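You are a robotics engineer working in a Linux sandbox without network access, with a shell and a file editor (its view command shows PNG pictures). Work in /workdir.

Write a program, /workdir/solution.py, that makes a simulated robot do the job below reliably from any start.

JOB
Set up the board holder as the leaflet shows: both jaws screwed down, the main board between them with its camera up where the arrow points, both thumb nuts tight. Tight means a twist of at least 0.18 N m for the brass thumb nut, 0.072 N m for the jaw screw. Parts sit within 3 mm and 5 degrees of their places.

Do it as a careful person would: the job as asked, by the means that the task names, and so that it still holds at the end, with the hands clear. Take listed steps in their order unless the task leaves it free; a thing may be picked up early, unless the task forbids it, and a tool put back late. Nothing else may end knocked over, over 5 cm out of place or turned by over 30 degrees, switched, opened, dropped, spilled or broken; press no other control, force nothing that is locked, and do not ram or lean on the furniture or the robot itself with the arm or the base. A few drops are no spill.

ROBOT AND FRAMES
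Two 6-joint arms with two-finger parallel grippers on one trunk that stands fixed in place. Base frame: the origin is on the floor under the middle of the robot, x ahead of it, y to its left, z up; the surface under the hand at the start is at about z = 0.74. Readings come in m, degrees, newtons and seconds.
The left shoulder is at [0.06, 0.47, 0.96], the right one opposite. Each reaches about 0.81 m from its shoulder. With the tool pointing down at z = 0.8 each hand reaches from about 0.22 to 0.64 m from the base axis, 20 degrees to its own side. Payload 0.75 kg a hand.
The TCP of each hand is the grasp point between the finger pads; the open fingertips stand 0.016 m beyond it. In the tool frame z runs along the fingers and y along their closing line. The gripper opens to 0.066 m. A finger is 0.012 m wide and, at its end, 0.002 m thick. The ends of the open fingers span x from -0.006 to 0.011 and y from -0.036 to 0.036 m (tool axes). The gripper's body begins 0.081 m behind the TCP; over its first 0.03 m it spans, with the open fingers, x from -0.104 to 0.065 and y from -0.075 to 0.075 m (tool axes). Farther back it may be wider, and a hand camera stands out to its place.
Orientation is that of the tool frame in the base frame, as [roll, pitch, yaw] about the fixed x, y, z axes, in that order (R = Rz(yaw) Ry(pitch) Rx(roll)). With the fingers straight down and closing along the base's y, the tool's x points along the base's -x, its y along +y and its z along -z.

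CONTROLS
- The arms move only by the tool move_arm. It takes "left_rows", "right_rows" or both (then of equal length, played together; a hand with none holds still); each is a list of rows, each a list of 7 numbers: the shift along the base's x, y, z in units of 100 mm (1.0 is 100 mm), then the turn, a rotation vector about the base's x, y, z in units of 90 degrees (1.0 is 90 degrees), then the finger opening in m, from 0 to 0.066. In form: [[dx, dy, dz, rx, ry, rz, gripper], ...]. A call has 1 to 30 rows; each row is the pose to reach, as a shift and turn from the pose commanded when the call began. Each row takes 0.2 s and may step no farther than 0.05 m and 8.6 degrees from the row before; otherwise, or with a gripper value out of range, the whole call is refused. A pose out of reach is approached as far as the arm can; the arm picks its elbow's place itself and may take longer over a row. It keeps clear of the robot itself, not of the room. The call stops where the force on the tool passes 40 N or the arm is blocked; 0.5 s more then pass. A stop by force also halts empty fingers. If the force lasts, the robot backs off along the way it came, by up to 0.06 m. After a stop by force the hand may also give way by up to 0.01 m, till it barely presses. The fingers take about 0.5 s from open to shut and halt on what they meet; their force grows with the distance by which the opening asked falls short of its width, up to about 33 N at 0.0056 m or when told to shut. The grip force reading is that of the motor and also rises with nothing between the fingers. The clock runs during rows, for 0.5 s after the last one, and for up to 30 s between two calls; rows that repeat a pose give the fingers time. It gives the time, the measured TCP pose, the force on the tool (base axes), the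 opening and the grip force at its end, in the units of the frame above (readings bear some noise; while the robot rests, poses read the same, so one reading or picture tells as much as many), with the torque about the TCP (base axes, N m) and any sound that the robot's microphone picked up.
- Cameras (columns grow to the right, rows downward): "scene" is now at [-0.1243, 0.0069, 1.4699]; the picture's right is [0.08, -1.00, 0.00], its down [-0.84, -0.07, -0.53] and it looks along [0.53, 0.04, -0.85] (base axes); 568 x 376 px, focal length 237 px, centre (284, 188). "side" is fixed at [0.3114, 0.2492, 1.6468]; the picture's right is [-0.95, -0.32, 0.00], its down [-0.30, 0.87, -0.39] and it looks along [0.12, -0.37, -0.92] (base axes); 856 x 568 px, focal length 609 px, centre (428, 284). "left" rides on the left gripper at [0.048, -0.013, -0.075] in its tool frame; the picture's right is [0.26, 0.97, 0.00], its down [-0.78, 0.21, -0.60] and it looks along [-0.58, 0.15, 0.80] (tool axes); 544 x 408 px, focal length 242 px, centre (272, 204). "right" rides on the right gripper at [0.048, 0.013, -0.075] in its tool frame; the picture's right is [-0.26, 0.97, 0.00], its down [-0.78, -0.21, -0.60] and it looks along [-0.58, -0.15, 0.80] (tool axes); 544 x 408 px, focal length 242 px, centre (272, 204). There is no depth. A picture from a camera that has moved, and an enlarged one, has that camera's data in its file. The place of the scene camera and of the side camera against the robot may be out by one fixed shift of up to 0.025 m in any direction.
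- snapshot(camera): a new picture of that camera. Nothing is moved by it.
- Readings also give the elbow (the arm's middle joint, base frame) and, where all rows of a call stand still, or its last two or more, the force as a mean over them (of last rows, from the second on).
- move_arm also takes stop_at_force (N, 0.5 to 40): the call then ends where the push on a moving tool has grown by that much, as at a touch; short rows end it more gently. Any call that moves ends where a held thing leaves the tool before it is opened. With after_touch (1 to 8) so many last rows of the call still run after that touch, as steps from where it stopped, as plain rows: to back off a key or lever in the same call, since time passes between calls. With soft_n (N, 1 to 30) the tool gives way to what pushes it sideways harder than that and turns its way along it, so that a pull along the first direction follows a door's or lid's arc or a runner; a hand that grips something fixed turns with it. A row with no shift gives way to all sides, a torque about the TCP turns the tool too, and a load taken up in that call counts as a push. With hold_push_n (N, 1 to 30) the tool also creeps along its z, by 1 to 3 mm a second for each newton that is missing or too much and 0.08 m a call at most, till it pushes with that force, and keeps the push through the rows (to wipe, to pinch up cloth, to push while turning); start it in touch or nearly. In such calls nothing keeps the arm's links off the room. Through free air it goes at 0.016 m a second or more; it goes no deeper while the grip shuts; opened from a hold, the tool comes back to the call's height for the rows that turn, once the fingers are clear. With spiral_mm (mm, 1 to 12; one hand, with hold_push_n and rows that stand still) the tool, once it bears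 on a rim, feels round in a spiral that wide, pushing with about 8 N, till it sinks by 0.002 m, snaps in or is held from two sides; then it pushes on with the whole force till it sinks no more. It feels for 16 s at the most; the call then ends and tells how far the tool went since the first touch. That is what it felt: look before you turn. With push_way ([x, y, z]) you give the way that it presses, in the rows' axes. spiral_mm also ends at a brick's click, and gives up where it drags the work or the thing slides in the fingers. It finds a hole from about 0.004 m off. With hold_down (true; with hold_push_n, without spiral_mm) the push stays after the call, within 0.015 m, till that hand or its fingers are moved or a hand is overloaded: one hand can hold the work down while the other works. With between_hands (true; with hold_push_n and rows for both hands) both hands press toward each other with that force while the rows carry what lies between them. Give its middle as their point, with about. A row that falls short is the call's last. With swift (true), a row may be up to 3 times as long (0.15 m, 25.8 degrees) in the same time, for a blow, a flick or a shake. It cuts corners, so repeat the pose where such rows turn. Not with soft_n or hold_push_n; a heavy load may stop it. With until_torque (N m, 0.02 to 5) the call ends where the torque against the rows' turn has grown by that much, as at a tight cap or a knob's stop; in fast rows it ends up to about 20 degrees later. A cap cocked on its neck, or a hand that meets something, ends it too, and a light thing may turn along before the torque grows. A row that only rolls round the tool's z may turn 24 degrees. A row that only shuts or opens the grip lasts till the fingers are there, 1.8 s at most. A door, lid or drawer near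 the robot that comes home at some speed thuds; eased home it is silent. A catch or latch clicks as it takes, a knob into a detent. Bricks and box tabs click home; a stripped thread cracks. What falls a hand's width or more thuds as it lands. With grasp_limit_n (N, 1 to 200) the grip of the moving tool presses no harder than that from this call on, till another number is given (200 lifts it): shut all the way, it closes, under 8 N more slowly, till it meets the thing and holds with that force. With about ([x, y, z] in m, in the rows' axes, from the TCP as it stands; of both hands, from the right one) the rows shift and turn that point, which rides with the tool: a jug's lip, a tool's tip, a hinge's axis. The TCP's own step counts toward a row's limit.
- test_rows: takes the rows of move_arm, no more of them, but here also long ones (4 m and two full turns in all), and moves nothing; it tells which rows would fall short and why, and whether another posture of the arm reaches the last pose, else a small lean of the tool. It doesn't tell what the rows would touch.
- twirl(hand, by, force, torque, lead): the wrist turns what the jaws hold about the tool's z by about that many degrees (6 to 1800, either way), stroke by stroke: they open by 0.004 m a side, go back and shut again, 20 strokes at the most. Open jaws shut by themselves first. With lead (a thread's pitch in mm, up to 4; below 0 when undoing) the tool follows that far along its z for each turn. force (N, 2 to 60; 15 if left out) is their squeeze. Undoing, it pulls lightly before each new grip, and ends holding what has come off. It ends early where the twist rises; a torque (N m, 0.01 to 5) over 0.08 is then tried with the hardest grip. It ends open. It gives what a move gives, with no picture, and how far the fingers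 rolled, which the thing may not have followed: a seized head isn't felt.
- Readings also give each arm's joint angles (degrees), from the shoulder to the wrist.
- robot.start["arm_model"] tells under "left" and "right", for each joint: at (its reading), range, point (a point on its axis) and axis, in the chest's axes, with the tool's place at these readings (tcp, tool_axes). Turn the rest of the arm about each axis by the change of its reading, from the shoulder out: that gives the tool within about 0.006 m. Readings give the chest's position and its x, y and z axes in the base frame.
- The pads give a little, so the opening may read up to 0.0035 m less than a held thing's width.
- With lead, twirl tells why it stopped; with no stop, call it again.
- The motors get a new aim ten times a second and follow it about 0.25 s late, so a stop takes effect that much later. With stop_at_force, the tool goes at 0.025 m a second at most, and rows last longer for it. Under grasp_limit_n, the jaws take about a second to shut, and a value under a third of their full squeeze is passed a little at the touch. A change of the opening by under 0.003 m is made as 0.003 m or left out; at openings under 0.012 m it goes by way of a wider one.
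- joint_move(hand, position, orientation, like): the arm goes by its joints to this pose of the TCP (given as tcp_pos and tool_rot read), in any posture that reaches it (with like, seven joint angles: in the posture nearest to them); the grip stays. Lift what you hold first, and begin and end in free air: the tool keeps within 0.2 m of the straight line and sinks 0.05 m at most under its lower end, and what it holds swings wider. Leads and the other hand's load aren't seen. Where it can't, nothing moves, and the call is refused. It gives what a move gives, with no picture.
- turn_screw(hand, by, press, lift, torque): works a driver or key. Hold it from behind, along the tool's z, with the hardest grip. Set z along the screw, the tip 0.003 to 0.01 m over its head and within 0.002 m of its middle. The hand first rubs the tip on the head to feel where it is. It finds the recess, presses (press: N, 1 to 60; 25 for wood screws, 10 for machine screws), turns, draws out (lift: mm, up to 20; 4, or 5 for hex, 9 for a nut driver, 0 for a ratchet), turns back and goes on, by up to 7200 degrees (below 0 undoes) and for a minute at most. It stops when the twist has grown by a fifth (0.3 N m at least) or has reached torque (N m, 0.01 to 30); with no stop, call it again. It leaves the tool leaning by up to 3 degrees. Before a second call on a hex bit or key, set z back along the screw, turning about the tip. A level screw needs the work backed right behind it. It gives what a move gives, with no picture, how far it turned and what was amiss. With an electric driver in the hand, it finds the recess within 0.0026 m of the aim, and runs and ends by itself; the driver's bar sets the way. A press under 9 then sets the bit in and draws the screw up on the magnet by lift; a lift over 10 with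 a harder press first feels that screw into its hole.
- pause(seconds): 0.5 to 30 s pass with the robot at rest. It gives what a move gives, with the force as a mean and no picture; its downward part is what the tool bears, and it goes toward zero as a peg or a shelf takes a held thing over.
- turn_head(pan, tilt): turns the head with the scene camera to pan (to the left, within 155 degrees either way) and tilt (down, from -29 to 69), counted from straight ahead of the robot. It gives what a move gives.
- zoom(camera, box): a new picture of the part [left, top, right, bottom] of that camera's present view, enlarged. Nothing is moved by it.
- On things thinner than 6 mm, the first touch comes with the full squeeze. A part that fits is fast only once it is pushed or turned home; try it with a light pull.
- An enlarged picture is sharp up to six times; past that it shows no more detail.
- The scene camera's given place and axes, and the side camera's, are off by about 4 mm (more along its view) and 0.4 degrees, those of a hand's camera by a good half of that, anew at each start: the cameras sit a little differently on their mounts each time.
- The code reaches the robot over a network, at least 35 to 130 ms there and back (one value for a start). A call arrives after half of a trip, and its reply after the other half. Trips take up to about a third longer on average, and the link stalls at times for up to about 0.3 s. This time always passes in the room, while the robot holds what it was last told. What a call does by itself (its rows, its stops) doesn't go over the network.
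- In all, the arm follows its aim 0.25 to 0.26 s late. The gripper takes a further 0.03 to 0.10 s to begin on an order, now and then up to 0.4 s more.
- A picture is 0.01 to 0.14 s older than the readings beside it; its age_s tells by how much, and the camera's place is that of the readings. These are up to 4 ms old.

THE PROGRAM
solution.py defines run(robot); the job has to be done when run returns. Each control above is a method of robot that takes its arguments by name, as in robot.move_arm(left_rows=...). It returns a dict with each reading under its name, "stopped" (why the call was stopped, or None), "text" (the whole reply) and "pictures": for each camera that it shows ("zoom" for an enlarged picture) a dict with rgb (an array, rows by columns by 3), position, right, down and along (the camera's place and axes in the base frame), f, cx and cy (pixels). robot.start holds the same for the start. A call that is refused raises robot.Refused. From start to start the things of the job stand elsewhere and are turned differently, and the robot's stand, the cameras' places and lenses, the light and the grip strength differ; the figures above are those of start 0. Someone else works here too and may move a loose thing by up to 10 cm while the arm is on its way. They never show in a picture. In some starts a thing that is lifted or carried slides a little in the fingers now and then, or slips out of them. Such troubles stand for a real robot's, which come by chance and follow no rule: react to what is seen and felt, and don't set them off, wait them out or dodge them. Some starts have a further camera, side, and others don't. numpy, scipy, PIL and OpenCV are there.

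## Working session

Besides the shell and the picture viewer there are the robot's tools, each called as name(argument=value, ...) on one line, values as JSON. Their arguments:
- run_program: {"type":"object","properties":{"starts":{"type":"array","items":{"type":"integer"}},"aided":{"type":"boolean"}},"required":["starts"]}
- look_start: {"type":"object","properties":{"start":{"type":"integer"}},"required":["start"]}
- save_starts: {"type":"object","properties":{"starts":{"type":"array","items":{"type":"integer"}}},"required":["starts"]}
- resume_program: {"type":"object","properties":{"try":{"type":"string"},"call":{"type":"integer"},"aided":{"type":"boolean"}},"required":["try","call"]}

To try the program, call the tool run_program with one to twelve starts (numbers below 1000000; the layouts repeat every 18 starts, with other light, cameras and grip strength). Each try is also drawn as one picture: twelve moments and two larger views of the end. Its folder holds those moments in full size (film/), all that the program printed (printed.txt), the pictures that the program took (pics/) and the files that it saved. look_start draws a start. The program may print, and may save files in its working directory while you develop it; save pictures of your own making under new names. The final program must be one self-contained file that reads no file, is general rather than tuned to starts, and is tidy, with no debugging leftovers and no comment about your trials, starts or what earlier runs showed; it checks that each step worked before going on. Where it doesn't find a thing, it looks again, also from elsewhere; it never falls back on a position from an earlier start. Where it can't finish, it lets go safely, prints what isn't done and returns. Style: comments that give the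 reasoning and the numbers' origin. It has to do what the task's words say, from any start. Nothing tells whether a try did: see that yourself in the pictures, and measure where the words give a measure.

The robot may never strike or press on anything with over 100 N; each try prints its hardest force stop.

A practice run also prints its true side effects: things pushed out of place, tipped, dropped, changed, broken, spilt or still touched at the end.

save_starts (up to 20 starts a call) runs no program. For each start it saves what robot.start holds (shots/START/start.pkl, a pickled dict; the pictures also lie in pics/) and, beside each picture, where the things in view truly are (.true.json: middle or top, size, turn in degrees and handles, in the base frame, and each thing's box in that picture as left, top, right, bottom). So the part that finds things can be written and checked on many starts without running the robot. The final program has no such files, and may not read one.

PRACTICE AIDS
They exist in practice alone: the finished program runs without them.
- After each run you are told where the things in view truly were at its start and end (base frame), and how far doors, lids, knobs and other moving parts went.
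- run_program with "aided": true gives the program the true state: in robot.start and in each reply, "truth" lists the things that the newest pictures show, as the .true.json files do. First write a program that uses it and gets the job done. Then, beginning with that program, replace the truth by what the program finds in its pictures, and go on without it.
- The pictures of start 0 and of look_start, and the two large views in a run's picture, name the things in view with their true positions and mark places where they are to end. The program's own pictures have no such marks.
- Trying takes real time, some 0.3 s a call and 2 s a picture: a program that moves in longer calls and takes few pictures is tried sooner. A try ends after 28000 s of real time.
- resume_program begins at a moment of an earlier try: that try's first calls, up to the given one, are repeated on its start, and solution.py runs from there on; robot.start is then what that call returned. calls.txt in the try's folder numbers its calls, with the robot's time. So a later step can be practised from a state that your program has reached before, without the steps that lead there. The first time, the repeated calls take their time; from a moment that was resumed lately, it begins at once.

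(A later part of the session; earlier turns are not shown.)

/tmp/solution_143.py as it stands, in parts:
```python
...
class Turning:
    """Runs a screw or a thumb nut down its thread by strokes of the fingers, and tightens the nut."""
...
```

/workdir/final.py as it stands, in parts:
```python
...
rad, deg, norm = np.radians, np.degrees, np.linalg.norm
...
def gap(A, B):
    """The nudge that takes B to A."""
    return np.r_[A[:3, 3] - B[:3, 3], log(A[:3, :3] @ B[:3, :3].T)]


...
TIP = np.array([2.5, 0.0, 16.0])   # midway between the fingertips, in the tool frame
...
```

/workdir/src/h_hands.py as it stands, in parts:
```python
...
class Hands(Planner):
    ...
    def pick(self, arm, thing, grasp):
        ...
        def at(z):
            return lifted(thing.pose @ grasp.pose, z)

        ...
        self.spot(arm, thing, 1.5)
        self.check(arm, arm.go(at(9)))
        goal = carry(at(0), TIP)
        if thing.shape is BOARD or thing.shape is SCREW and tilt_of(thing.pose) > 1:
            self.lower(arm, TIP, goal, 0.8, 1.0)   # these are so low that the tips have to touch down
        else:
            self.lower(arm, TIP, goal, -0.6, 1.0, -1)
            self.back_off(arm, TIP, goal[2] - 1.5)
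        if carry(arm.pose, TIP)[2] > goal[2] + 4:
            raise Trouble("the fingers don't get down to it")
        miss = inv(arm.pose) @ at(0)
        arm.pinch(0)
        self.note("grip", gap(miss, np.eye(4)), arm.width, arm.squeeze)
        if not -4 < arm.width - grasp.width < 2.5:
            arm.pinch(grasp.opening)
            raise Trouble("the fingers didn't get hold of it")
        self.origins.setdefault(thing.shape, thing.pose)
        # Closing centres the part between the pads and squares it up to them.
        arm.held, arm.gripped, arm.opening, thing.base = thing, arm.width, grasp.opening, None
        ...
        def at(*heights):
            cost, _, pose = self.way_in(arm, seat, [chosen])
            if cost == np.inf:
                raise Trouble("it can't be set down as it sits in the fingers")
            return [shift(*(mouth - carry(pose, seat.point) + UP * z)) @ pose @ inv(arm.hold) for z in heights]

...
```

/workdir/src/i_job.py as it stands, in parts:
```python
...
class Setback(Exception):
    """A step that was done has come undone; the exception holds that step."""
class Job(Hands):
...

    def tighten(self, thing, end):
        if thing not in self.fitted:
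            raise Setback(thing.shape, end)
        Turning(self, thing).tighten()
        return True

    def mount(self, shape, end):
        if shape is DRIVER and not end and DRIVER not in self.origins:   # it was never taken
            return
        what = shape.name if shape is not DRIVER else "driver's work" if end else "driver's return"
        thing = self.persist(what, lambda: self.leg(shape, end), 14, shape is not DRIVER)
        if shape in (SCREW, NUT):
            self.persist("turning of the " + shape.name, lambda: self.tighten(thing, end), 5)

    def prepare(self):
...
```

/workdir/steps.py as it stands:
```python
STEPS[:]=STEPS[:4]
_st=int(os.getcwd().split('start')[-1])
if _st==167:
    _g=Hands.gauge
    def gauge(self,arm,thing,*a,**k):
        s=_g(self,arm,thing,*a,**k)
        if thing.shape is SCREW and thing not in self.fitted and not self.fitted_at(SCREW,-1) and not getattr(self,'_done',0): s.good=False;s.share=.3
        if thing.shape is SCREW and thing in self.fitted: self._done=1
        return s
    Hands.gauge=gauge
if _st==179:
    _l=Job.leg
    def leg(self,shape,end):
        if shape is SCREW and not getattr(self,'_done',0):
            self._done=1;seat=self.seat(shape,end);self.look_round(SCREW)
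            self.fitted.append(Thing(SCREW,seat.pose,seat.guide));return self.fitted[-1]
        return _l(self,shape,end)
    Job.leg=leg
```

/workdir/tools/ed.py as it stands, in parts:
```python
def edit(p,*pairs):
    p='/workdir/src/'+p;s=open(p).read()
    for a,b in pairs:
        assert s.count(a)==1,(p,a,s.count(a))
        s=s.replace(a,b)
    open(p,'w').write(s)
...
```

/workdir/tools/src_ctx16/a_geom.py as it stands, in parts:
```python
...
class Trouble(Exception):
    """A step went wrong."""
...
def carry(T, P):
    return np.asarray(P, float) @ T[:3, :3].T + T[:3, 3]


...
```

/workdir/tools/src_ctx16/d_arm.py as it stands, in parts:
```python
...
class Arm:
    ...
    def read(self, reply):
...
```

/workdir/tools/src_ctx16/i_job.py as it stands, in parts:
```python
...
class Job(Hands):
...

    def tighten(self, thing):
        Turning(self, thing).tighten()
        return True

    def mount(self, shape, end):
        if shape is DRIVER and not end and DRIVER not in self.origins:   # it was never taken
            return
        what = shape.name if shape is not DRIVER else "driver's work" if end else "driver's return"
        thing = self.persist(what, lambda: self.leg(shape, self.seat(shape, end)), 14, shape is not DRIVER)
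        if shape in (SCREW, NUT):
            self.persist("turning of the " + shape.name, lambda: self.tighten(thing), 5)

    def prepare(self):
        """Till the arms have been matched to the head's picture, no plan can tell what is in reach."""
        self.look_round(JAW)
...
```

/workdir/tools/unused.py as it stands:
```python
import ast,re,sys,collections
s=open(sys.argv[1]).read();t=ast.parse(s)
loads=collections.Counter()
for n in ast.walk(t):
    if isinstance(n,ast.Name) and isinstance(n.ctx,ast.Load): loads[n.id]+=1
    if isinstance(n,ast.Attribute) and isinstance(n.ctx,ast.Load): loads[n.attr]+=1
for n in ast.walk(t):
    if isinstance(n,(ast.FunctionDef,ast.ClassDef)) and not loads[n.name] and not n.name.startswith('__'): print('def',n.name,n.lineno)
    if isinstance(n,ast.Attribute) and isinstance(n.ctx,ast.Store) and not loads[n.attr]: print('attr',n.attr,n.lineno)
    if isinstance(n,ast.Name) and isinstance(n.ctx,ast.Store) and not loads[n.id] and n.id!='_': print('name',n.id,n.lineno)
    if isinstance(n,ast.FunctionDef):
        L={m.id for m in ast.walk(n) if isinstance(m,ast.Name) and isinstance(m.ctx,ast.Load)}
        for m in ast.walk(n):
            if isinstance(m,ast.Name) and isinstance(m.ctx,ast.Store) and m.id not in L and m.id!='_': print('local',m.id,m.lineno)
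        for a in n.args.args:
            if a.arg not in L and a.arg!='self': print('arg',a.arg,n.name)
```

```bash
cd /workdir && cat > /tmp/e2.py <<'EOF'
exec(open('tools/ed.py').read())
edit('h_hands.py',
('''        if carry(arm.pose, TIP)[2] > goal[2] + 4:
            raise Trouble("the fingers don't get down to it")
''','''        if carry(arm.pose, TIP)[2] > goal[2] + 4 or norm(gap(arm.pose, at(0))[3:]) > rad(7):
            raise Trouble("the fingers don't get down to it")   # one that lands on it bends the wrist
'''))
EOF
python /tmp/e2.py && rm steps.py && python build.py /tmp/final_new.py && awk 'length>120' /tmp/final_new.py; python tools/unused.py /tmp/final_new.py; wc -l /tmp/final_new.py; sed -n 1,155p /tmp/final_new.py
```

```text
2386 lines
2386 /tmp/final_new.py
"""Sets up the board holder as its leaflet shows: the jaws go on the studs, a screw goes through each
and is tightened with the driver, the board goes between the brackets, and the thumb nuts are tightened.

Things are found by their colour in the head's picture and placed by fitting their edges. The bolted
holder is the common reference: each picture of it from a hand's camera corrects that arm's model, as
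the readings alone miss the holes by far more than their clearance. Each part is looked at before it
is taken, in the fingers, and in its seat; a step that fails is cleared up and planned anew.
"""

import functools
import itertools

import cv2
import numpy as np
from scipy.spatial import ConvexHull
from scipy.spatial.transform import Rotation

# ----------------------------------------------------------------------------------------------
# Geometry. Lengths are in mm throughout, angles in radians unless a name says degrees.
# ----------------------------------------------------------------------------------------------

UP = np.array([0.0, 0.0, 1.0])
rad, deg, norm = np.radians, np.degrees, np.linalg.norm


class Trouble(Exception):
    """A step went wrong."""


def unit(v):
    return np.asarray(v, float) / (norm(v, axis=-1, keepdims=True) + 1e-12)


def exp(w):
    return cv2.Rodrigues(np.asarray(w, float))[0]


def log(R):
    return Rotation.from_matrix(R).as_rotvec()


def frame(R=np.eye(3), p=(0, 0, 0)):
    T = np.eye(4)
    T[:3, :3], T[:3, 3] = R, p
    return T


def shift(x=0.0, y=0.0, z=0.0):
    return frame(p=(x, y, z))


def flat(x, y, z, yaw):
    return frame(exp(UP * yaw), (x, y, z))


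def lifted(T, mm):
    return shift(z=mm) @ T


def inv(T):
    return frame(T[:3, :3].T, -T[:3, :3].T @ T[:3, 3])


def carry(T, P):
    return np.asarray(P, float) @ T[:3, :3].T + T[:3, 3]


def yaw_of(T):
    return np.arctan2(T[1, 0], T[0, 0])


def tilt_of(T):
    return np.arccos(np.clip(T[2, 2], -1, 1))


def wrap(a, period=2 * np.pi):
    return (a + period / 2) % period - period / 2


def nudge(T, d):
    """T shifted by d[:3] and turned about its own origin by d[3:], both in the outer axes."""
    return frame(exp(d[3:]) @ T[:3, :3], T[:3, 3] + d[:3])


def swung(T, turn, point):
    """T turned by a rotation vector about a point, both in the outer axes."""
    return frame(exp(turn), point) @ shift(*-np.asarray(point)) @ T


def gap(A, B):
    """The nudge that takes B to A."""
    return np.r_[A[:3, 3] - B[:3, 3], log(A[:3, :3] @ B[:3, :3].T)]


def about(a, b):
    """Turns a small nudge told about the point a into the same one told about b."""
    M = np.eye(6)
    M[:3, 3:] = np.cross(np.eye(3), b - a).T
    return M


def ring(x, y, z, r, n=12):
    a = np.arange(n) * 2 * np.pi / n
    return np.c_[x + r * np.cos(a), y + r * np.sin(a), np.full(n, float(z))]


def corners(xs, ys, zs):
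    return np.array([[x, y, z] for x in xs for y in ys for z in zs], float)


class Solid:
    """A convex body, for telling what it hides and how near something comes to it."""

    def __init__(self, points):
        self.points = np.asarray(points, float)
        self.planes = np.unique(ConvexHull(self.points).equations.round(5), axis=0)
        self.middle = self.points.mean(0)
        self.radius = norm(self.points - self.middle, axis=1).max()

    def cloud(self):
        """Points along its edges, 5 mm apart at most."""
        pairs = {tuple(sorted(face[[i, i - 1]])) for face in ConvexHull(self.points).simplices for i in range(3)}
        return np.vstack([np.linspace(*self.points[[a, b]], int(norm(self.points[a] - self.points[b]) / 5) + 2)
                          for a, b in pairs])

    def hides(self, eye, P, grow):
        a = self.planes[:, :3] @ eye + self.planes[:, 3] - grow
        b = P @ self.planes[:, :3].T + self.planes[:, 3] - grow
        t = a / np.where(np.abs(a - b) < 1e-9, 1e-9, a - b)
        enter = np.where((a > 0) & (b <= 0), t, 0).max(1)
        leave = np.where((a <= 0) & (b > 0), t, 1).min(1)
        return (enter < leave) & ~((a > 0) & (b > 0)).any(1)

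    def distance(self, P):
        return (P @ self.planes[:, :3].T + self.planes[:, 3]).max(-1)


def lowest(solids, T):
    return min(carry(T, solid.points)[:, 2].min() for solid in solids)


def clearance(solids, A, others, B, enough=15.0):
    """The least distance between two sets of solids at the poses A and B, up to enough."""
    M, least = inv(B) @ A, enough
    for a in solids:
        middle = carry(M, a.middle)
        for b in others:
            if norm(middle - b.middle) - b.radius - a.radius < least and b.distance(middle) - a.radius < least:
                least = min(least, b.distance(carry(M, a.cloud)).min(), a.distance(carry(inv(M), b.cloud)).min())
    return least


# ----------------------------------------------------------------------------------------------
# Pictures, and fitting the edges of a known shape to them
```

```bash
cd /workdir && sed -n 1,227p src/d_arm.py
```

```text
# ----------------------------------------------------------------------------------------------
# An arm: where its hand truly is, and how to get it somewhere in spite of the joints' friction
# ----------------------------------------------------------------------------------------------

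JOINTS = [0, 1, 3, 4, 5, 6]   # of the seven readings, the third belongs to no joint
OPEN = 66.0
WRIST = np.array([0.0, 0.0, -200.0])   # where the wrist's axes meet, in the tool frame
STRAIGHTEST = 12.0                     # degrees of bend that the elbow always keeps
DROOP = rad([0, 1.3, 0])               # how far a hand at rest pitches under its own weight
STIFFNESS = np.array([150, 200, 230, 50, 120, 50])   # N m a radian, roughly, as the joints give way


def short(value, enough, scale):
    """A cost that grows with the square of what a value lacks."""
    return (max(0.0, enough - value) / scale) ** 2


def posture(heading, lean):
    """Tool axes for fingers that lean from straight down toward the heading and close across it."""
    return exp(UP * heading) @ exp([0, -lean, 0]) @ np.diag([-1.0, 1.0, -1.0])


def between(A, B, mm=30.0, degrees=7.0):
    """Poses along the straight way from A to B, without A."""
    d = gap(B, A)
    n = int(np.ceil(max(norm(d[:3]) / mm, deg(norm(d[3:])) / degrees, 1e-6)))
    return [nudge(A, d * (k + 1) / n) for k in range(n)]


class Arm:
    """The readings come from the motors and miss the true hand by some mm and degrees. A Kalman
    filter learns that from each picture of the holder. Its state: six joint offsets, the shoulder's
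    mounting, the hand's mounting, and a remainder that holds only near the present posture."""

    PRIOR = np.r_[rad([2.0] * 6), 15, 15, 3, rad([0.7, 0.7, 1.5]), [2.0] * 3, rad([0.4] * 3),
                  0.5, 0.5, 0.8, rad([0.15] * 3)]

    def __init__(self, bench, side):
        self.bench, self.side, self.sign, start = bench, side, 1 if side == "left" else -1, bench.robot.start
        model, chest = start["arm_model"][side], np.array(start["chest position"])
        self.zero = rad(np.array(model["at"])[JOINTS])
        self.limits = rad(np.array(model["range"])[JOINTS])
        self.points = (np.array(model["point"])[JOINTS] + chest) * 1000
        self.axes = unit(np.array(model["axis"])[JOINTS])
        self.end = frame(Rotation.from_matrix(np.array(model["tool_axes"]).T).as_matrix(),
                         (np.array(model["tcp"]) + chest) * 1000)
        self.shoulder = self.points[1]
        self.upper, self.fore = norm(self.points[2] - self.shoulder), norm(carry(self.end, WRIST) - self.points[2])
        self.crank = np.arccos(unit(self.points[2] - self.shoulder)[2]) - self.zero[1]   # of the upper arm
        self.x, self.P = np.zeros(24), np.diag(self.PRIOR ** 2)
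        self.grip, self.opening, self.held, self.q, self.parked, self.calibrated = OPEN, OPEN, None, None, False, False
        self.read(start)
        self.goal, self.lag = self.q, np.zeros(6)   # the angles last asked for; the aim's lead on them
        self.commanded = posture(yaw_of(self.told) + np.pi, 0)   # the hands begin straight down
        self.lens = View(start["pictures"][side])
        self.eye = inv(self.told) @ self.lens.told   # the camera in the tool frame

    def chain(self, q):
        T, axes, points = np.eye(4), [], []
        for axis, point, angle in zip(self.axes, self.points, q - self.zero):
            axes.append(T[:3, :3] @ axis)
            points.append(T[:3, :3] @ point + T[:3, 3])
            R = exp(axis * angle)
            T = T @ frame(R, point - R @ point)
        T = T @ self.end
        return T, np.c_[np.cross(axes, T[:3, 3] - points), axes].T

    def truly(self, q):
        T, J = self.chain(q + self.x[:6])
        return nudge(self.mount @ T @ self.hand, self.x[18:]), J

    def outline(self, T):
        """The joint angles for T in closed form, elbow up and wrist bent down; None if too far."""
        T = inv(self.mount) @ nudge(T, -self.x[18:]) @ inv(self.hand)
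        x, y, z = carry(T, WRIST) - self.shoulder
        cosine = (x * x + y * y + z * z - self.upper ** 2 - self.fore ** 2) / (2 * self.upper * self.fore)
        if abs(cosine) > np.cos(rad(STRAIGHTEST)):
            return None
        waist, bend = np.arctan2(y, x), np.arccos(cosine)
        rise = np.arctan2(np.hypot(x, y), z) - np.arctan2(self.fore * np.sin(bend), self.upper + self.fore * cosine)
        M = (exp(UP * waist) @ exp([0, rise + bend, 0])).T @ T[:3, :3]
        way = self.axes[0, 2]
        return np.array([way * waist, rise - self.crank, bend + self.crank, way * np.arctan2(M[1, 2], M[0, 2]),
                         np.arccos(np.clip(M[2, 2], -1, 1)), way * np.arctan2(M[2, 1], -M[2, 0])]) - self.x[:6]

    def strain(self, q):
        """What a posture costs: nothing well inside the arm's range, endless beyond it."""
        if q is None:
            return np.inf
        spare = deg(np.minimum(q - self.limits[:, 0], self.limits[:, 1] - q))
        bend, forearm, pitch = deg([q[2] + self.x[2] - self.crank, q[3], q[4]])
        if spare[1] < 0.8 or spare[3:].min() < 6 or pitch < 18 or abs(forearm) > 115:
            return np.inf
        return (short(spare[1], 7, 5) + short(spare[1], 3.8, 0.9) + short(spare[3:].min(), 20, 12)
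                + short(bend, 36, 14) + short(pitch, 40, 16) + 0.5 * (forearm / 90) ** 2)

    @staticmethod
    def solve(forward, T, q):
        for _ in range(12):
            F, J = forward(q)
            miss = gap(T, F)
            if norm(miss[:3]) < 0.02 and norm(miss[3:]) < 1e-4:
                break
            step = np.linalg.lstsq(J, miss, rcond=1e-6)[0]
            q = q + step * min(1, 0.2 / np.abs(step).max())
        return q

    def joints(self, T):
        """The joint angles that truly put the hand at T; at the end of the reach it leans a little."""
        tip = carry(T, TIP)
        axis = unit(np.cross(T[:3, 2], tip - self.shoulder))
        for lean in rad(np.arange(0, 8, 0.1)):
            leaning = swung(T, axis * lean, tip)
            q = self.outline(leaning)
            if q is not None and (np.abs(np.clip(q, *self.limits.T) - q) < 0.02).all():
                return self.solve(self.truly, leaning, q)
        raise Trouble("a pose is out of the %s arm's reach" % self.side)

    def read(self, reply):
        side = self.side
        self.width, self.twist = reply[side + "_gripper_width"] * 1000, reply[side + "_wrist_torque"][2]
        self.squeeze = reply[side + "_grasp_force"]   #dbg
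        self.force, self.torque = np.array(reply[side + "_ft_force"]), np.array(reply[side + "_wrist_torque"])   #dbg
        told = frame(Rotation.from_euler("xyz", reply[side + "_tool_rot"], degrees=True).as_matrix(),
                     np.array(reply[side + "_tcp_pos"]) * 1000)
        # The pose is read more finely than the angles are, so the angles are taken from it.
        q = self.solve(self.chain, told, rad(np.array(reply[side + "_joint angles"])[JOINTS]))
        if self.q is not None:
            keep = np.exp(-deg(norm(q - self.q)) / 40)
            self.x[18:] *= keep
            self.P[18:] *= keep
            self.P[:, 18:] *= keep
            self.P[18:, 18:] += np.diag(self.PRIOR[18:] ** 2) * (1 - keep ** 2)
        self.told, self.q = told, q
        self.update()

    def update(self):
        self.mount = nudge(shift(*self.shoulder), self.x[6:12]) @ shift(*-self.shoulder)
        self.hand = nudge(np.eye(4), self.x[12:18])
        self.pose = self.truly(self.q)[0]
        if self.held:
            self.held.pose = self.pose @ self.hold

    def sensitivity(self, point):
        """How the state moves and turns the hand, told about a point."""
        T, J = self.truly(self.q)
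        H = np.hstack([J, about(self.shoulder, T[:3, 3]), np.kron(np.eye(2), T[:3, :3]), np.eye(6)])
        return about(T[:3, 3], point) @ H

    def learn(self, seen, place):
        """Takes in the fit of a thing whose place is known."""
        x0 = self.x.copy()
        for _ in range(2):
            camera = self.pose @ self.eye
            turn = np.kron(np.eye(2), camera[:3, :3])
            noise = turn @ np.linalg.inv(seen.info + spread(30, 0.5)) @ turn.T
            H = self.sensitivity(place[:3, 3])
            gain = self.P @ H.T @ np.linalg.inv(H @ self.P @ H.T + noise)
            self.x = x0 + gain @ (gap(place, camera @ seen.pose) + H @ (self.x - x0))
            self.update()
        self.P = self.P - gain @ H @ self.P

    def play(self, q):
        """Friction holds a joint still while its aim moves within this half width, as measured by
        small steps to and fro. The shoulder's grows with the load, that is with the reach."""
        reach = norm((carry(self.chain(q)[0], WRIST) - self.shoulder)[:2])
        return rad([0.17, 0.00195 * reach, 0.4, 0.05, 0.15, 0.13])

    def send(self, aims, grips, **options):
        """Sends the motors' aims as rows, filled in so that none steps too far. Rows count from
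        the commanded pose, which the hand sags from; that sag is kept, turning with the waist."""
        aim, steps = self.goal + self.lag, []
        start = last = frame(self.commanded, self.chain(aim)[0][:3, 3])
        sag, waist = log(self.commanded @ self.chain(aim)[0][:3, :3].T), aim[0]

        def command(q):
            return nudge(self.chain(q)[0], np.r_[0, 0, 0, exp(self.axes[0] * (q[0] - waist)) @ sag])

        for to, grip in zip(aims, np.broadcast_to(self.grip if grips is None else grips, len(aims))):
            d = gap(command(to), last)
            n = int(max(norm(d[:3]) / 45, deg(norm(d[3:])) / 8)) + 1
            steps += [(command(aim + (to - aim) * (k + 1) / n), grip) for k in range(n)]
            aim, last = to, steps[-1][0]
        for k in range(0, len(steps), 30):
            rows = [[*(gap(T, start) / np.repeat([100, np.pi / 2], 3)), grip / 1000] for T, grip in steps[k:k + 30]]
            start, self.grip = steps[k:k + 30][-1]
            reply = self.bench.call("move_arm", **{self.side + "_rows": np.array(rows).tolist()}, **options)
            self.commanded = start[:3, :3]
            if reply["stopped"]:   # rows now count from where it stopped, and the hand has drooped since
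                self.commanded = exp(exp(self.axes[0] * self.q[0]) @ -DROOP) @ self.told[:3, :3]
                break
        return reply

    def drive(self, angles, grips=None, pressing=False, **options):
        """One call through these joint angles. A joint that turns back has its aim taken across its
        play. In free air the move starts from where the arm is; when pressing, from where it was
        last sent, since what it falls short by is then the push."""
        if not pressing:
            self.goal = self.q
        q, lag, aims = self.goal, self.lag, []
        for to in angles:
            moves = ((to - q) * lag > 0) | (np.abs(to - q) > rad([0.03, 0.08, 0.1, 0.1, 0.1, 0.1]))
            lag = np.where(moves, np.sign(to - q) * self.play(to), lag)
            if not aims and abs(lag[1] - self.lag[1]) > rad(0.3):   # the shoulder would set off late
                aims.append(q + np.r_[self.lag[0], lag[1], self.lag[2:]])
            q = np.where(moves, to, q)
            aims.append(q + lag)
        reply = self.send(aims, grips, **options)
        self.goal, self.lag = (self.q, 0 * lag) if reply["stopped"] else (q, lag)
        return reply

    def pinch(self, grip, **options):
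        """Only the fingers move; such a row lasts till they are there."""
        return self.send([self.goal + self.lag], grip, **options)

    def ease(self):
        """Takes the push away, so that the hand doesn't spring when it lets go."""
        self.send([self.q], None)
        self.goal, self.lag = self.q, 0 * self.lag

    def follow(self, poses, grips=None, pressing=False, **options):
        return self.drive([self.joints(T) for T in poses], grips, pressing, **options)

    def go(self, *stations, grip=None, pressing=False, **options):
        poses = [self.truly(self.goal)[0] if pressing else self.pose]
        for T in stations:
            poses += between(poses[-1], T)
```

```bash
cd /workdir && cat > /tmp/e3.py <<'EOF'
exec(open('tools/ed.py').read())
edit('i_job.py',
('''    def tighten(self, thing, end):
        if thing not in self.fitted:
            raise Setback(thing.shape, end)
        Turning(self, thing).tighten()
        return True
''','''    def tighten(self, thing):
        if thing in self.fitted:
            Turning(self, thing).tighten()
        return True
'''),
('''lambda: self.tighten(thing, end), 5)
''','''lambda: self.tighten(thing), 5)
            if thing not in self.fitted:
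                raise Setback(shape, end)
'''))
EOF
python /tmp/e3.py && python build.py solution.py && awk 'length>120' solution.py; python tools/unused.py solution.py; python -c "
import ast;ast.parse(open('/workdir/solution.py').read())"; grep -n "note\|#dbg\|open(" solution.py; rm -rf tools/src_ctx17; cp -r src tools/src_ctx17; diff /tmp/solution_143.py solution.py | head -150
```

```text
2387 lines
1572a1573,1578
> WOBBLE = 11.0            # degrees by which a loose screw can lean in a jaw's hole
> 
> 
> def spiral(count):
>     """Level steps that fill a disc evenly, each the golden angle on from the last and a little longer."""
>     return exp(UP * 2.4 * count)[0] * np.sqrt(max(0, count))
1760,1761c1766,1767
<         if carry(arm.pose, TIP)[2] > goal[2] + 4:
<             raise Trouble("the fingers don't get down to it")
---
>         if carry(arm.pose, TIP)[2] > goal[2] + 4 or norm(gap(arm.pose, at(0))[3:]) > rad(7):
>             raise Trouble("the fingers don't get down to it")   # one that lands on it bends the wrist
1778,1783c1784,1789
<     def let_go(self, arm):
<         arm.ease()
<         if arm.held and arm.held.shape is SCREW:
<             # It is so light that any strain left between the pads and its hole would fling it out. So the
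<             # squeeze is taken off by steps, and the limit on it is lifted only once the fingers are open.
<             for grip, newtons in ((0, 12), (0, 5), (0, 2), (0, 1), (arm.opening, 1)):
---
>     @staticmethod
>     def release(arm, gently):
>         """A loose screw is so light that any strain left between the pads and its hole would fling it out.
>         So for that the squeeze is taken off by steps, and its limit is lifted only once the fingers are open."""
>         if gently:
>             for grip, newtons in ((0, 12), (0, 5), (0, 2), (0, 1), (arm.opening, 1), (arm.opening, 200)):
1785d1790
<             arm.pinch(arm.opening, grasp_limit_n=200)
1787a1793,1796
> 
>     def let_go(self, arm):
>         arm.ease()
>         self.release(arm, arm.held and arm.held.shape is SCREW)
1857c1866
<             around = exp(UP * 2.4 * attempt)[0] * slack * np.sqrt(max(0, attempt - 2))
---
>             around = spiral(attempt - 2) * slack
1874a1884,1887
>         if thing.shape is SCREW and not max(fits, key=Fit.worth).good:
>             # Till its thread has caught, it may lean any way about the middle of the jaw's wider hole.
>             guesses = [swung(pose, spiral(k) * rad(WOBBLE) / 8, carry(pose, UP * JAW_HIGH / 2)) for k in range(64)]
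>             fits.append(self.recognise(view, thing, guesses, 0.7, 0.04))
1903a1917,1921
>     @property
>     def wobbly(self):
>         """Whether it is a screw with less than a turn in its thread."""
>         return not self.nut and self.left > SHANK - JAW_HIGH - 2 * self.pitch
> 
1963c1981
<         arm.pinch(self.opening)
---
>         hands.release(arm, self.wobbly and held)
1978c1996
<         since, lowest_yet, idle, enough = 0.0, self.left, 0, 1.3 if self.nut else 0.1
---
>         since, lowest_yet, idle, missed, enough = 0.0, self.left, 0, 0, 1.3 if self.nut else 0.1
1986c2004,2005
<                 if self.measure().good and self.left < enough + min(0.3 + 0.4 * stopped + 0.2 * idle, 1.1):
---
>                 seen = self.measure().good
>                 if seen and self.left < enough + min(0.3 + 0.4 * stopped + 0.2 * idle, 1.1):
1987a2007,2010
>                 missed = 0 if seen or turned else missed + 1
>                 if missed > 2 and self.wobbly:
>                     self.hands.fitted.remove(self.thing)
>                     raise Trouble("it is neither to be seen nor to be felt")
2057,2058c2080
<         around = exp(UP * 2.4 * attempt)[0] * np.sqrt(max(0, attempt - 1))
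<         passed = self.hands.lower(self.arm, self.tip, self.mouth + around, 4.5, 0.8)
---
>         passed = self.hands.lower(self.arm, self.tip, self.mouth + spiral(attempt - 1), 4.5, 0.8)
2162,2163c2184,2185
<         """Looks whether a jaw without its screw is still on its stud, and whether a screw stands in
<         its hole after all: one that slips out right over it drops back in."""
---
>         """Looks whether a jaw without its screw is still on its stud, and tells whether a screw stands
>         in its hole after all: one that slips out right over it drops back in."""
2168c2190
<             return
---
>             return True
2178c2200,2201
<         elif seen.good and SCREW in self.before and not self.screw_in(jaw):
---
>             return False
>         if seen.good and SCREW in self.before and not self.screw_in(jaw):
2181a2205
>         return seen.good
2219c2243
<         bounds = {JAW: (1.1, 1.6, 2.2), BOARD: (2.5, 1.2, 1.9), NUT: (1.6, 3.5, 7), SCREW: (1.8, 6, 8)}
---
>         bounds = {JAW: (1.1, 1.6, 2.2), BOARD: (2.5, 1.2, 1.9), NUT: (1.6, 3.5, 7), SCREW: (1.8, 6, WOBBLE)}
2251,2253c2275,2277
<     def leg(self, shape, seat):
<         """Takes a loose part to the seat and returns it, or only to a halt if no hand reaches both."""
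<         held = [arm.held for arm in self.arms if arm.held]
---
>     def leg(self, shape, end):
>         """Takes a loose part to its seat and returns it, or only to a halt if no hand reaches both."""
>         seat, held = self.seat(shape, end), [arm.held for arm in self.arms if arm.held]
2254a2279,2283
>         if shape is SCREW and any(norm(point[:2] - seat.pose[:2, 3]) < 8 for point in self.doubts) and self.peek(end):
>             # The head sees one in the hole where the hand's camera made out none; turning it will tell.
>             self.loose = [thing for thing in self.loose if norm(thing.middle[:2] - seat.pose[:2, 3]) > 8]
>             self.fitted.append(Thing(SCREW, seat.pose, seat.guide))
>             return self.fitted[-1]
2310c2339,2340
<         Turning(self, thing).tighten()
---
>         if thing in self.fitted:
>             Turning(self, thing).tighten()
2317c2347
<         thing = self.persist(what, lambda: self.leg(shape, self.seat(shape, end)), 14, shape is not DRIVER)
---
>         thing = self.persist(what, lambda: self.leg(shape, end), 14, shape is not DRIVER)
2319a2350,2351
>             if thing not in self.fitted:
>                 raise Setback(shape, end)
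2340c2372
<                     self.todo.insert(0, setback.args)
---
>                     self.todo = [setback.args] + [step for step in self.todo if step != setback.args]
```

run_program(starts=[164,166,173,176,185,197])

```text
start 164: the program ran to its end; ended at 2727 s after 2212 calls; force stops 0; side effects: none; picture: runs/145_start164/film.png
truly, at the start (base frame, m): blue holder jaw middle [0.437, 0.116, 0.748], turned -167.0 degrees; blue holder jaw middle [0.426, -0.259, 0.748], turned -33.0 degrees; green main board middle [0.287, 0.013, 0.742], turned -123.0 degrees; jaw screw middle [0.32, 0.155, 0.755], turned -90.0 degrees; jaw screw middle [0.32, 0.119, 0.755], turned -90.0 degrees; brass thumb nut middle [0.303, -0.218, 0.746], turned -80.0 degrees; brass thumb nut middle [0.272, -0.362, 0.746], turned -66.0 degrees; stubby screwdriver middle [0.217, 0.16, 0.756], turned -83.0 degrees; leaflet middle [0.7, -0.18, 0.873], turned -86.0 degrees
truly, at the end (base frame, m): blue holder jaw middle [0.385, -0.009, 0.762], turned 90.0 degrees; blue holder jaw middle [0.385, -0.147, 0.762], turned -90.0 degrees; green main board middle [0.385, -0.078, 0.768], turned -90.0 degrees; jaw screw middle [0.385, 0.011, 0.759], turned -31.0 degrees; jaw screw middle [0.385, -0.165, 0.759], turned 40.0 degrees; brass thumb nut middle [0.385, -0.018, 0.773], turned 35.0 degrees; brass thumb nut middle [0.385, -0.137, 0.773], turned -85.0 degrees; stubby screwdriver middle [0.217, 0.16, 0.756], turned -83.0 degrees; yellow screwdriver middle [0.268, -0.785, 0.81], turned 137.0 degrees
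The driver's work: no hand can take it there.
The driver's work: the mat isn't in view.
The driver's work: the mat isn't in view.
The driver's work: the mat isn't in view.
The driver's work: the mat isn't in view.
The driver's work: the mat isn't in view.
The driver's work: the mat isn't in view.
Not done: the driver's work.
The driver's work: no hand can take it there.
The driver's work: the mat isn't in view.
The driver's work: the mat isn't in view.
The driver's work: the mat isn't in view.
The driver's work: the mat isn't in view.
The driver's work: the mat isn't in view.
The driver's work: the mat isn't in view.
Not done: the driver's work.
A thumb nut is tight, at 0.38 N m.
A thumb nut is tight, at 0.44 N m.

start 166: the program ran to its end; ended at 2653 s after 2167 calls; force stops 0; side effects: none; picture: runs/145_start166/film.png
truly, at the start (base frame, m): blue holder jaw middle [0.537, 0.067, 0.748], turned 151.0 degrees; blue holder jaw middle [0.572, -0.363, 0.748], turned -98.0 degrees; green main board middle [0.357, -0.095, 0.75], turned -119.0 degrees; jaw screw middle [0.47, 0.105, 0.755], turned -90.0 degrees; jaw screw middle [0.47, 0.069, 0.755], turned -90.0 degrees; brass thumb nut middle [0.43, -0.317, 0.746], turned -144.0 degrees; brass thumb nut middle [0.412, -0.372, 0.746], turned -104.0 degrees; stubby screwdriver middle [0.339, 0.062, 0.756], turned -82.0 degrees
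truly, at the end (base frame, m): blue holder jaw middle [0.535, -0.059, 0.762], turned 90.0 degrees; blue holder jaw middle [0.534, -0.196, 0.762], turned -90.0 degrees; green main board middle [0.534, -0.127, 0.768], turned -90.0 degrees; jaw screw middle [0.535, -0.04, 0.759], turned -19.0 degrees; jaw screw middle [0.535, -0.216, 0.759], turned -52.0 degrees; brass thumb nut middle [0.535, -0.068, 0.773], turned 15.0 degrees; brass thumb nut middle [0.535, -0.188, 0.773], turned -123.0 degrees; stubby screwdriver middle [0.337, 0.064, 0.756], turned -82.0 degrees
The jaw: the fingers don't get down to it.
The jaw: it slipped out of the fingers.
A screw is tight, at 0.40 N m.
A screw is tight, at 0.28 N m.
The board: it slipped out of the fingers.
A thumb nut is tight, at 0.44 N m.
A thumb nut is tight, at 0.33 N m.

start 173: the program ran to its end; ended at 3357 s after 2724 calls; force stops 1, the hardest at 49 N; side effects: none; picture: runs/145_start173/film.png
truly, at the start (base frame, m): blue holder jaw middle [0.588, 0.125, 0.748], turned -94.0 degrees; blue holder jaw middle [0.637, -0.33, 0.748], turned -6.0 degrees; green main board middle [0.41, -0.015, 0.748], turned -108.0 degrees; jaw screw middle [0.504, 0.086, 0.743], turned -147.0 degrees; jaw screw middle [0.52, 0.119, 0.755], turned -90.0 degrees; brass thumb nut middle [0.531, -0.25, 0.746], turned -55.0 degrees; brass thumb nut middle [0.467, -0.238, 0.746], turned -107.0 degrees; stubby screwdriver middle [0.438, 0.161, 0.756], turned -67.0 degrees
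truly, at the end (base frame, m): blue holder jaw middle [0.585, -0.008, 0.762], turned 90.0 degrees; blue holder jaw middle [0.585, -0.146, 0.762], turned -90.0 degrees; green main board middle [0.585, -0.077, 0.768], turned -90.0 degrees; jaw screw middle [0.585, 0.01, 0.759], turned 174.0 degrees; jaw screw middle [0.585, -0.166, 0.759], turned 146.0 degrees; brass thumb nut middle [0.585, -0.138, 0.773], turned 59.0 degrees; brass thumb nut middle [0.585, -0.018, 0.773], turned 127.0 degrees; stubby screwdriver middle [0.435, 0.161, 0.756], turned -67.0 degrees
The screw: it isn't where it was.
The screw: it isn't where it was.
The turning of the screw: the left arm was stopped: stopped in row 8 (left hand): the force on the tool passed its limit at 49 N (the readings are from after the stop); the commanded pose is now the measured one.
A screw is tight, at 0.37 N m.
A screw is tight, at 0.42 N m.
A thumb nut is tight, at 0.33 N m.
A thumb nut is tight, at 0.33 N m.

start 176: the program ran to its end; ended at 2822 s after 2160 calls; force stops 0; side effects: none; picture: runs/145_start176/film.png
truly, at the start (base frame, m): blue holder jaw middle [0.543, 0.156, 0.748], turned 21.0 degrees; blue holder jaw middle [0.545, -0.291, 0.748], turned -19.0 degrees; green main board middle [0.385, -0.151, 0.748], turned -89.0 degrees; jaw screw middle [0.47, 0.155, 0.755], turned -90.0 degrees; jaw screw middle [0.453, 0.043, 0.743], turned 9.0 degrees; brass thumb nut middle [0.467, -0.216, 0.746], turned -99.0 degrees; brass thumb nut middle [0.562, -0.374, 0.746], turned -98.0 degrees; stubby screwdriver middle [0.374, 0.051, 0.756], turned -69.0 degrees; leaflet middle [0.721, -0.089, 0.873], turned -90.0 degrees
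truly, at the end (base frame, m): blue holder jaw middle [0.535, -0.009, 0.762], turned 90.0 degrees; blue holder jaw middle [0.535, -0.147, 0.762], turned -90.0 degrees; green main board middle [0.535, -0.079, 0.768], turned -90.0 degrees; jaw screw middle [0.535, -0.166, 0.759], turned 1.0 degrees; jaw screw middle [0.535, 0.01, 0.759], turned 43.0 degrees; brass thumb nut middle [0.535, -0.018, 0.773], turned 36.0 degrees; brass thumb nut middle [0.535, -0.138, 0.773], turned 165.0 degrees; stubby screwdriver middle [0.377, 0.049, 0.756], turned -68.0 degrees; yellow screwdriver middle [0.417, -0.785, 0.81], turned 137.0 degrees
A screw is tight, at 0.37 N m.
A screw is tight, at 0.44 N m.
The driver's return: it isn't where it was.
A thumb nut is tight, at 0.38 N m.
A thumb nut is tight, at 0.37 N m.

start 185: the program ran to its end; ended at 2856 s after 2463 calls; force stops 0; side effects: none; picture: runs/145_start185/film.png
truly, at the start (base frame, m): blue holder jaw middle [0.542, 0.242, 0.748], turned -167.0 degrees; blue holder jaw middle [0.634, -0.196, 0.748], turned -24.0 degrees; green main board middle [0.445, -0.117, 0.742], turned -64.0 degrees; jaw screw middle [0.47, 0.255, 0.755], turned -90.0 degrees; jaw screw middle [0.47, 0.219, 0.755], turned -90.0 degrees; brass thumb nut middle [0.56, -0.134, 0.746], turned -90.0 degrees; brass thumb nut middle [0.531, -0.243, 0.746], turned -114.0 degrees; stubby screwdriver middle [0.368, 0.276, 0.756], turned -113.0 degrees
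truly, at the end (base frame, m): blue holder jaw middle [0.535, 0.091, 0.762], turned 90.0 degrees; blue holder jaw middle [0.535, -0.046, 0.762], turned -90.0 degrees; green main board middle [0.535, 0.022, 0.768], turned -90.0 degrees; jaw screw middle [0.535, -0.066, 0.759], turned 31.0 degrees; jaw screw middle [0.535, 0.11, 0.759], turned 6.0 degrees; brass thumb nut middle [0.535, 0.082, 0.773], turned 109.0 degrees; brass thumb nut middle [0.535, -0.038, 0.773], turned -26.0 degrees; stubby screwdriver middle [0.368, 0.275, 0.756], turned -114.0 degrees; yellow screwdriver middle [0.417, -0.685, 0.81], turned 137.0 degrees
A screw is tight, at 0.33 N m.
A screw is tight, at 0.40 N m.
The board: it doesn't go in.
A thumb nut is tight, at 0.38 N m.
The thumb nut: it slipped out of the fingers.
The thumb nut: it slipped out of the fingers.
A thumb nut is tight, at 0.38 N m.

start 197: the program ran to its end; ended at 2407 s after 1991 calls; force stops 0; side effects: none; picture: runs/145_start197/film.png
truly, at the start (base frame, m): blue holder jaw middle [0.615, 0.273, 0.748], turned -152.0 degrees; blue holder jaw middle [0.521, -0.182, 0.748], turned -7.0 degrees; green main board middle [0.343, 0.013, 0.748], turned -101.0 degrees; jaw screw middle [0.47, 0.219, 0.755], turned -90.0 degrees; brass thumb nut middle [0.397, -0.116, 0.746], turned -72.0 degrees; brass thumb nut middle [0.433, -0.221, 0.746], turned -104.0 degrees; stubby screwdriver middle [0.342, 0.172, 0.756], turned -72.0 degrees
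truly, at the end (base frame, m): blue holder jaw middle [0.535, 0.091, 0.762], turned 90.0 degrees; blue holder jaw middle [0.535, -0.046, 0.762], turned -90.0 degrees; green main board middle [0.535, 0.023, 0.768], turned -90.0 degrees; jaw screw middle [0.535, -0.065, 0.759], turned -20.0 degrees; jaw screw middle [0.535, 0.11, 0.759], turned 6.0 degrees; brass thumb nut middle [0.535, 0.082, 0.773], turned -87.0 degrees; brass thumb nut middle [0.535, -0.037, 0.773], turned 21.0 degrees; stubby screwdriver middle [0.34, 0.171, 0.756], turned -73.0 degrees; yellow screwdriver middle [0.418, -0.685, 0.81], turned 137.0 degrees
A screw is tight, at 0.37 N m.
A screw is tight, at 0.40 N m.
A thumb nut is tight, at 0.48 N m.
A thumb nut is tight, at 0.41 N m.
```

```bash
cd /workdir; ls runs | grep -E "_start(2|20|38|56|74|92|110|128|146|164)$" | tr '\n' ' '; echo; head -3 runs/145_start164/calls.txt | cut -c1-200; grep -n -E "turn_head" runs/145_start164/calls.txt | cut -c1-110 | sed -n 1,40p; ls runs/145_start164/pics | wc -l
```

```text
024_start2 025_start2 026_start2 067_start38 097_start2 098_start2 099_start2 111_start20 112_start20 128_start146 145_start164 
1 3.9 s move_arm
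2 7.1 s move_arm
3 8.2 s turn_head
3:3 8.2 s turn_head
7:7 12.2 s turn_head
37:37 52.0 s turn_head
105:105 115.5 s turn_head
166:166 166.8 s turn_head
467:467 581.8 s turn_head
666:666 908.2 s turn_head
675:675 913.3 s turn_head
684:684 918.5 s turn_head
693:693 923.8 s turn_head
720:720 965.5 s turn_head
729:729 970.8 s turn_head
738:738 976.3 s turn_head
746:746 979.2 s turn_head
789:789 1044.0 s turn_head
798:798 1048.7 s turn_head
807:807 1053.9 s turn_head
815:815 1056.8 s turn_head
859:859 1122.6 s turn_head
868:868 1127.5 s turn_head
877:877 1132.3 s turn_head
885:885 1135.2 s turn_head
928:928 1199.1 s turn_head
937:937 1204.0 s turn_head
946:946 1209.3 s turn_head
954:954 1212.3 s turn_head
998:998 1278.0 s turn_head
1007:1007 1283.0 s turn_head
1016:1016 1288.1 s turn_head
1025:1025 1293.2 s turn_head
1068:1068 1357.5 s turn_head
1077:1077 1362.5 s turn_head
1086:1086 1367.5 s turn_head
1094:1094 1370.5 s turn_head
1137:1137 1435.5 s turn_head
1146:1146 1440.3 s turn_head
1155:1155 1445.3 s turn_head
1163:1163 1448.3 s turn_head
1190:1190 1488.5 s turn_head
1199:1199 1493.4 s turn_head
1598
```

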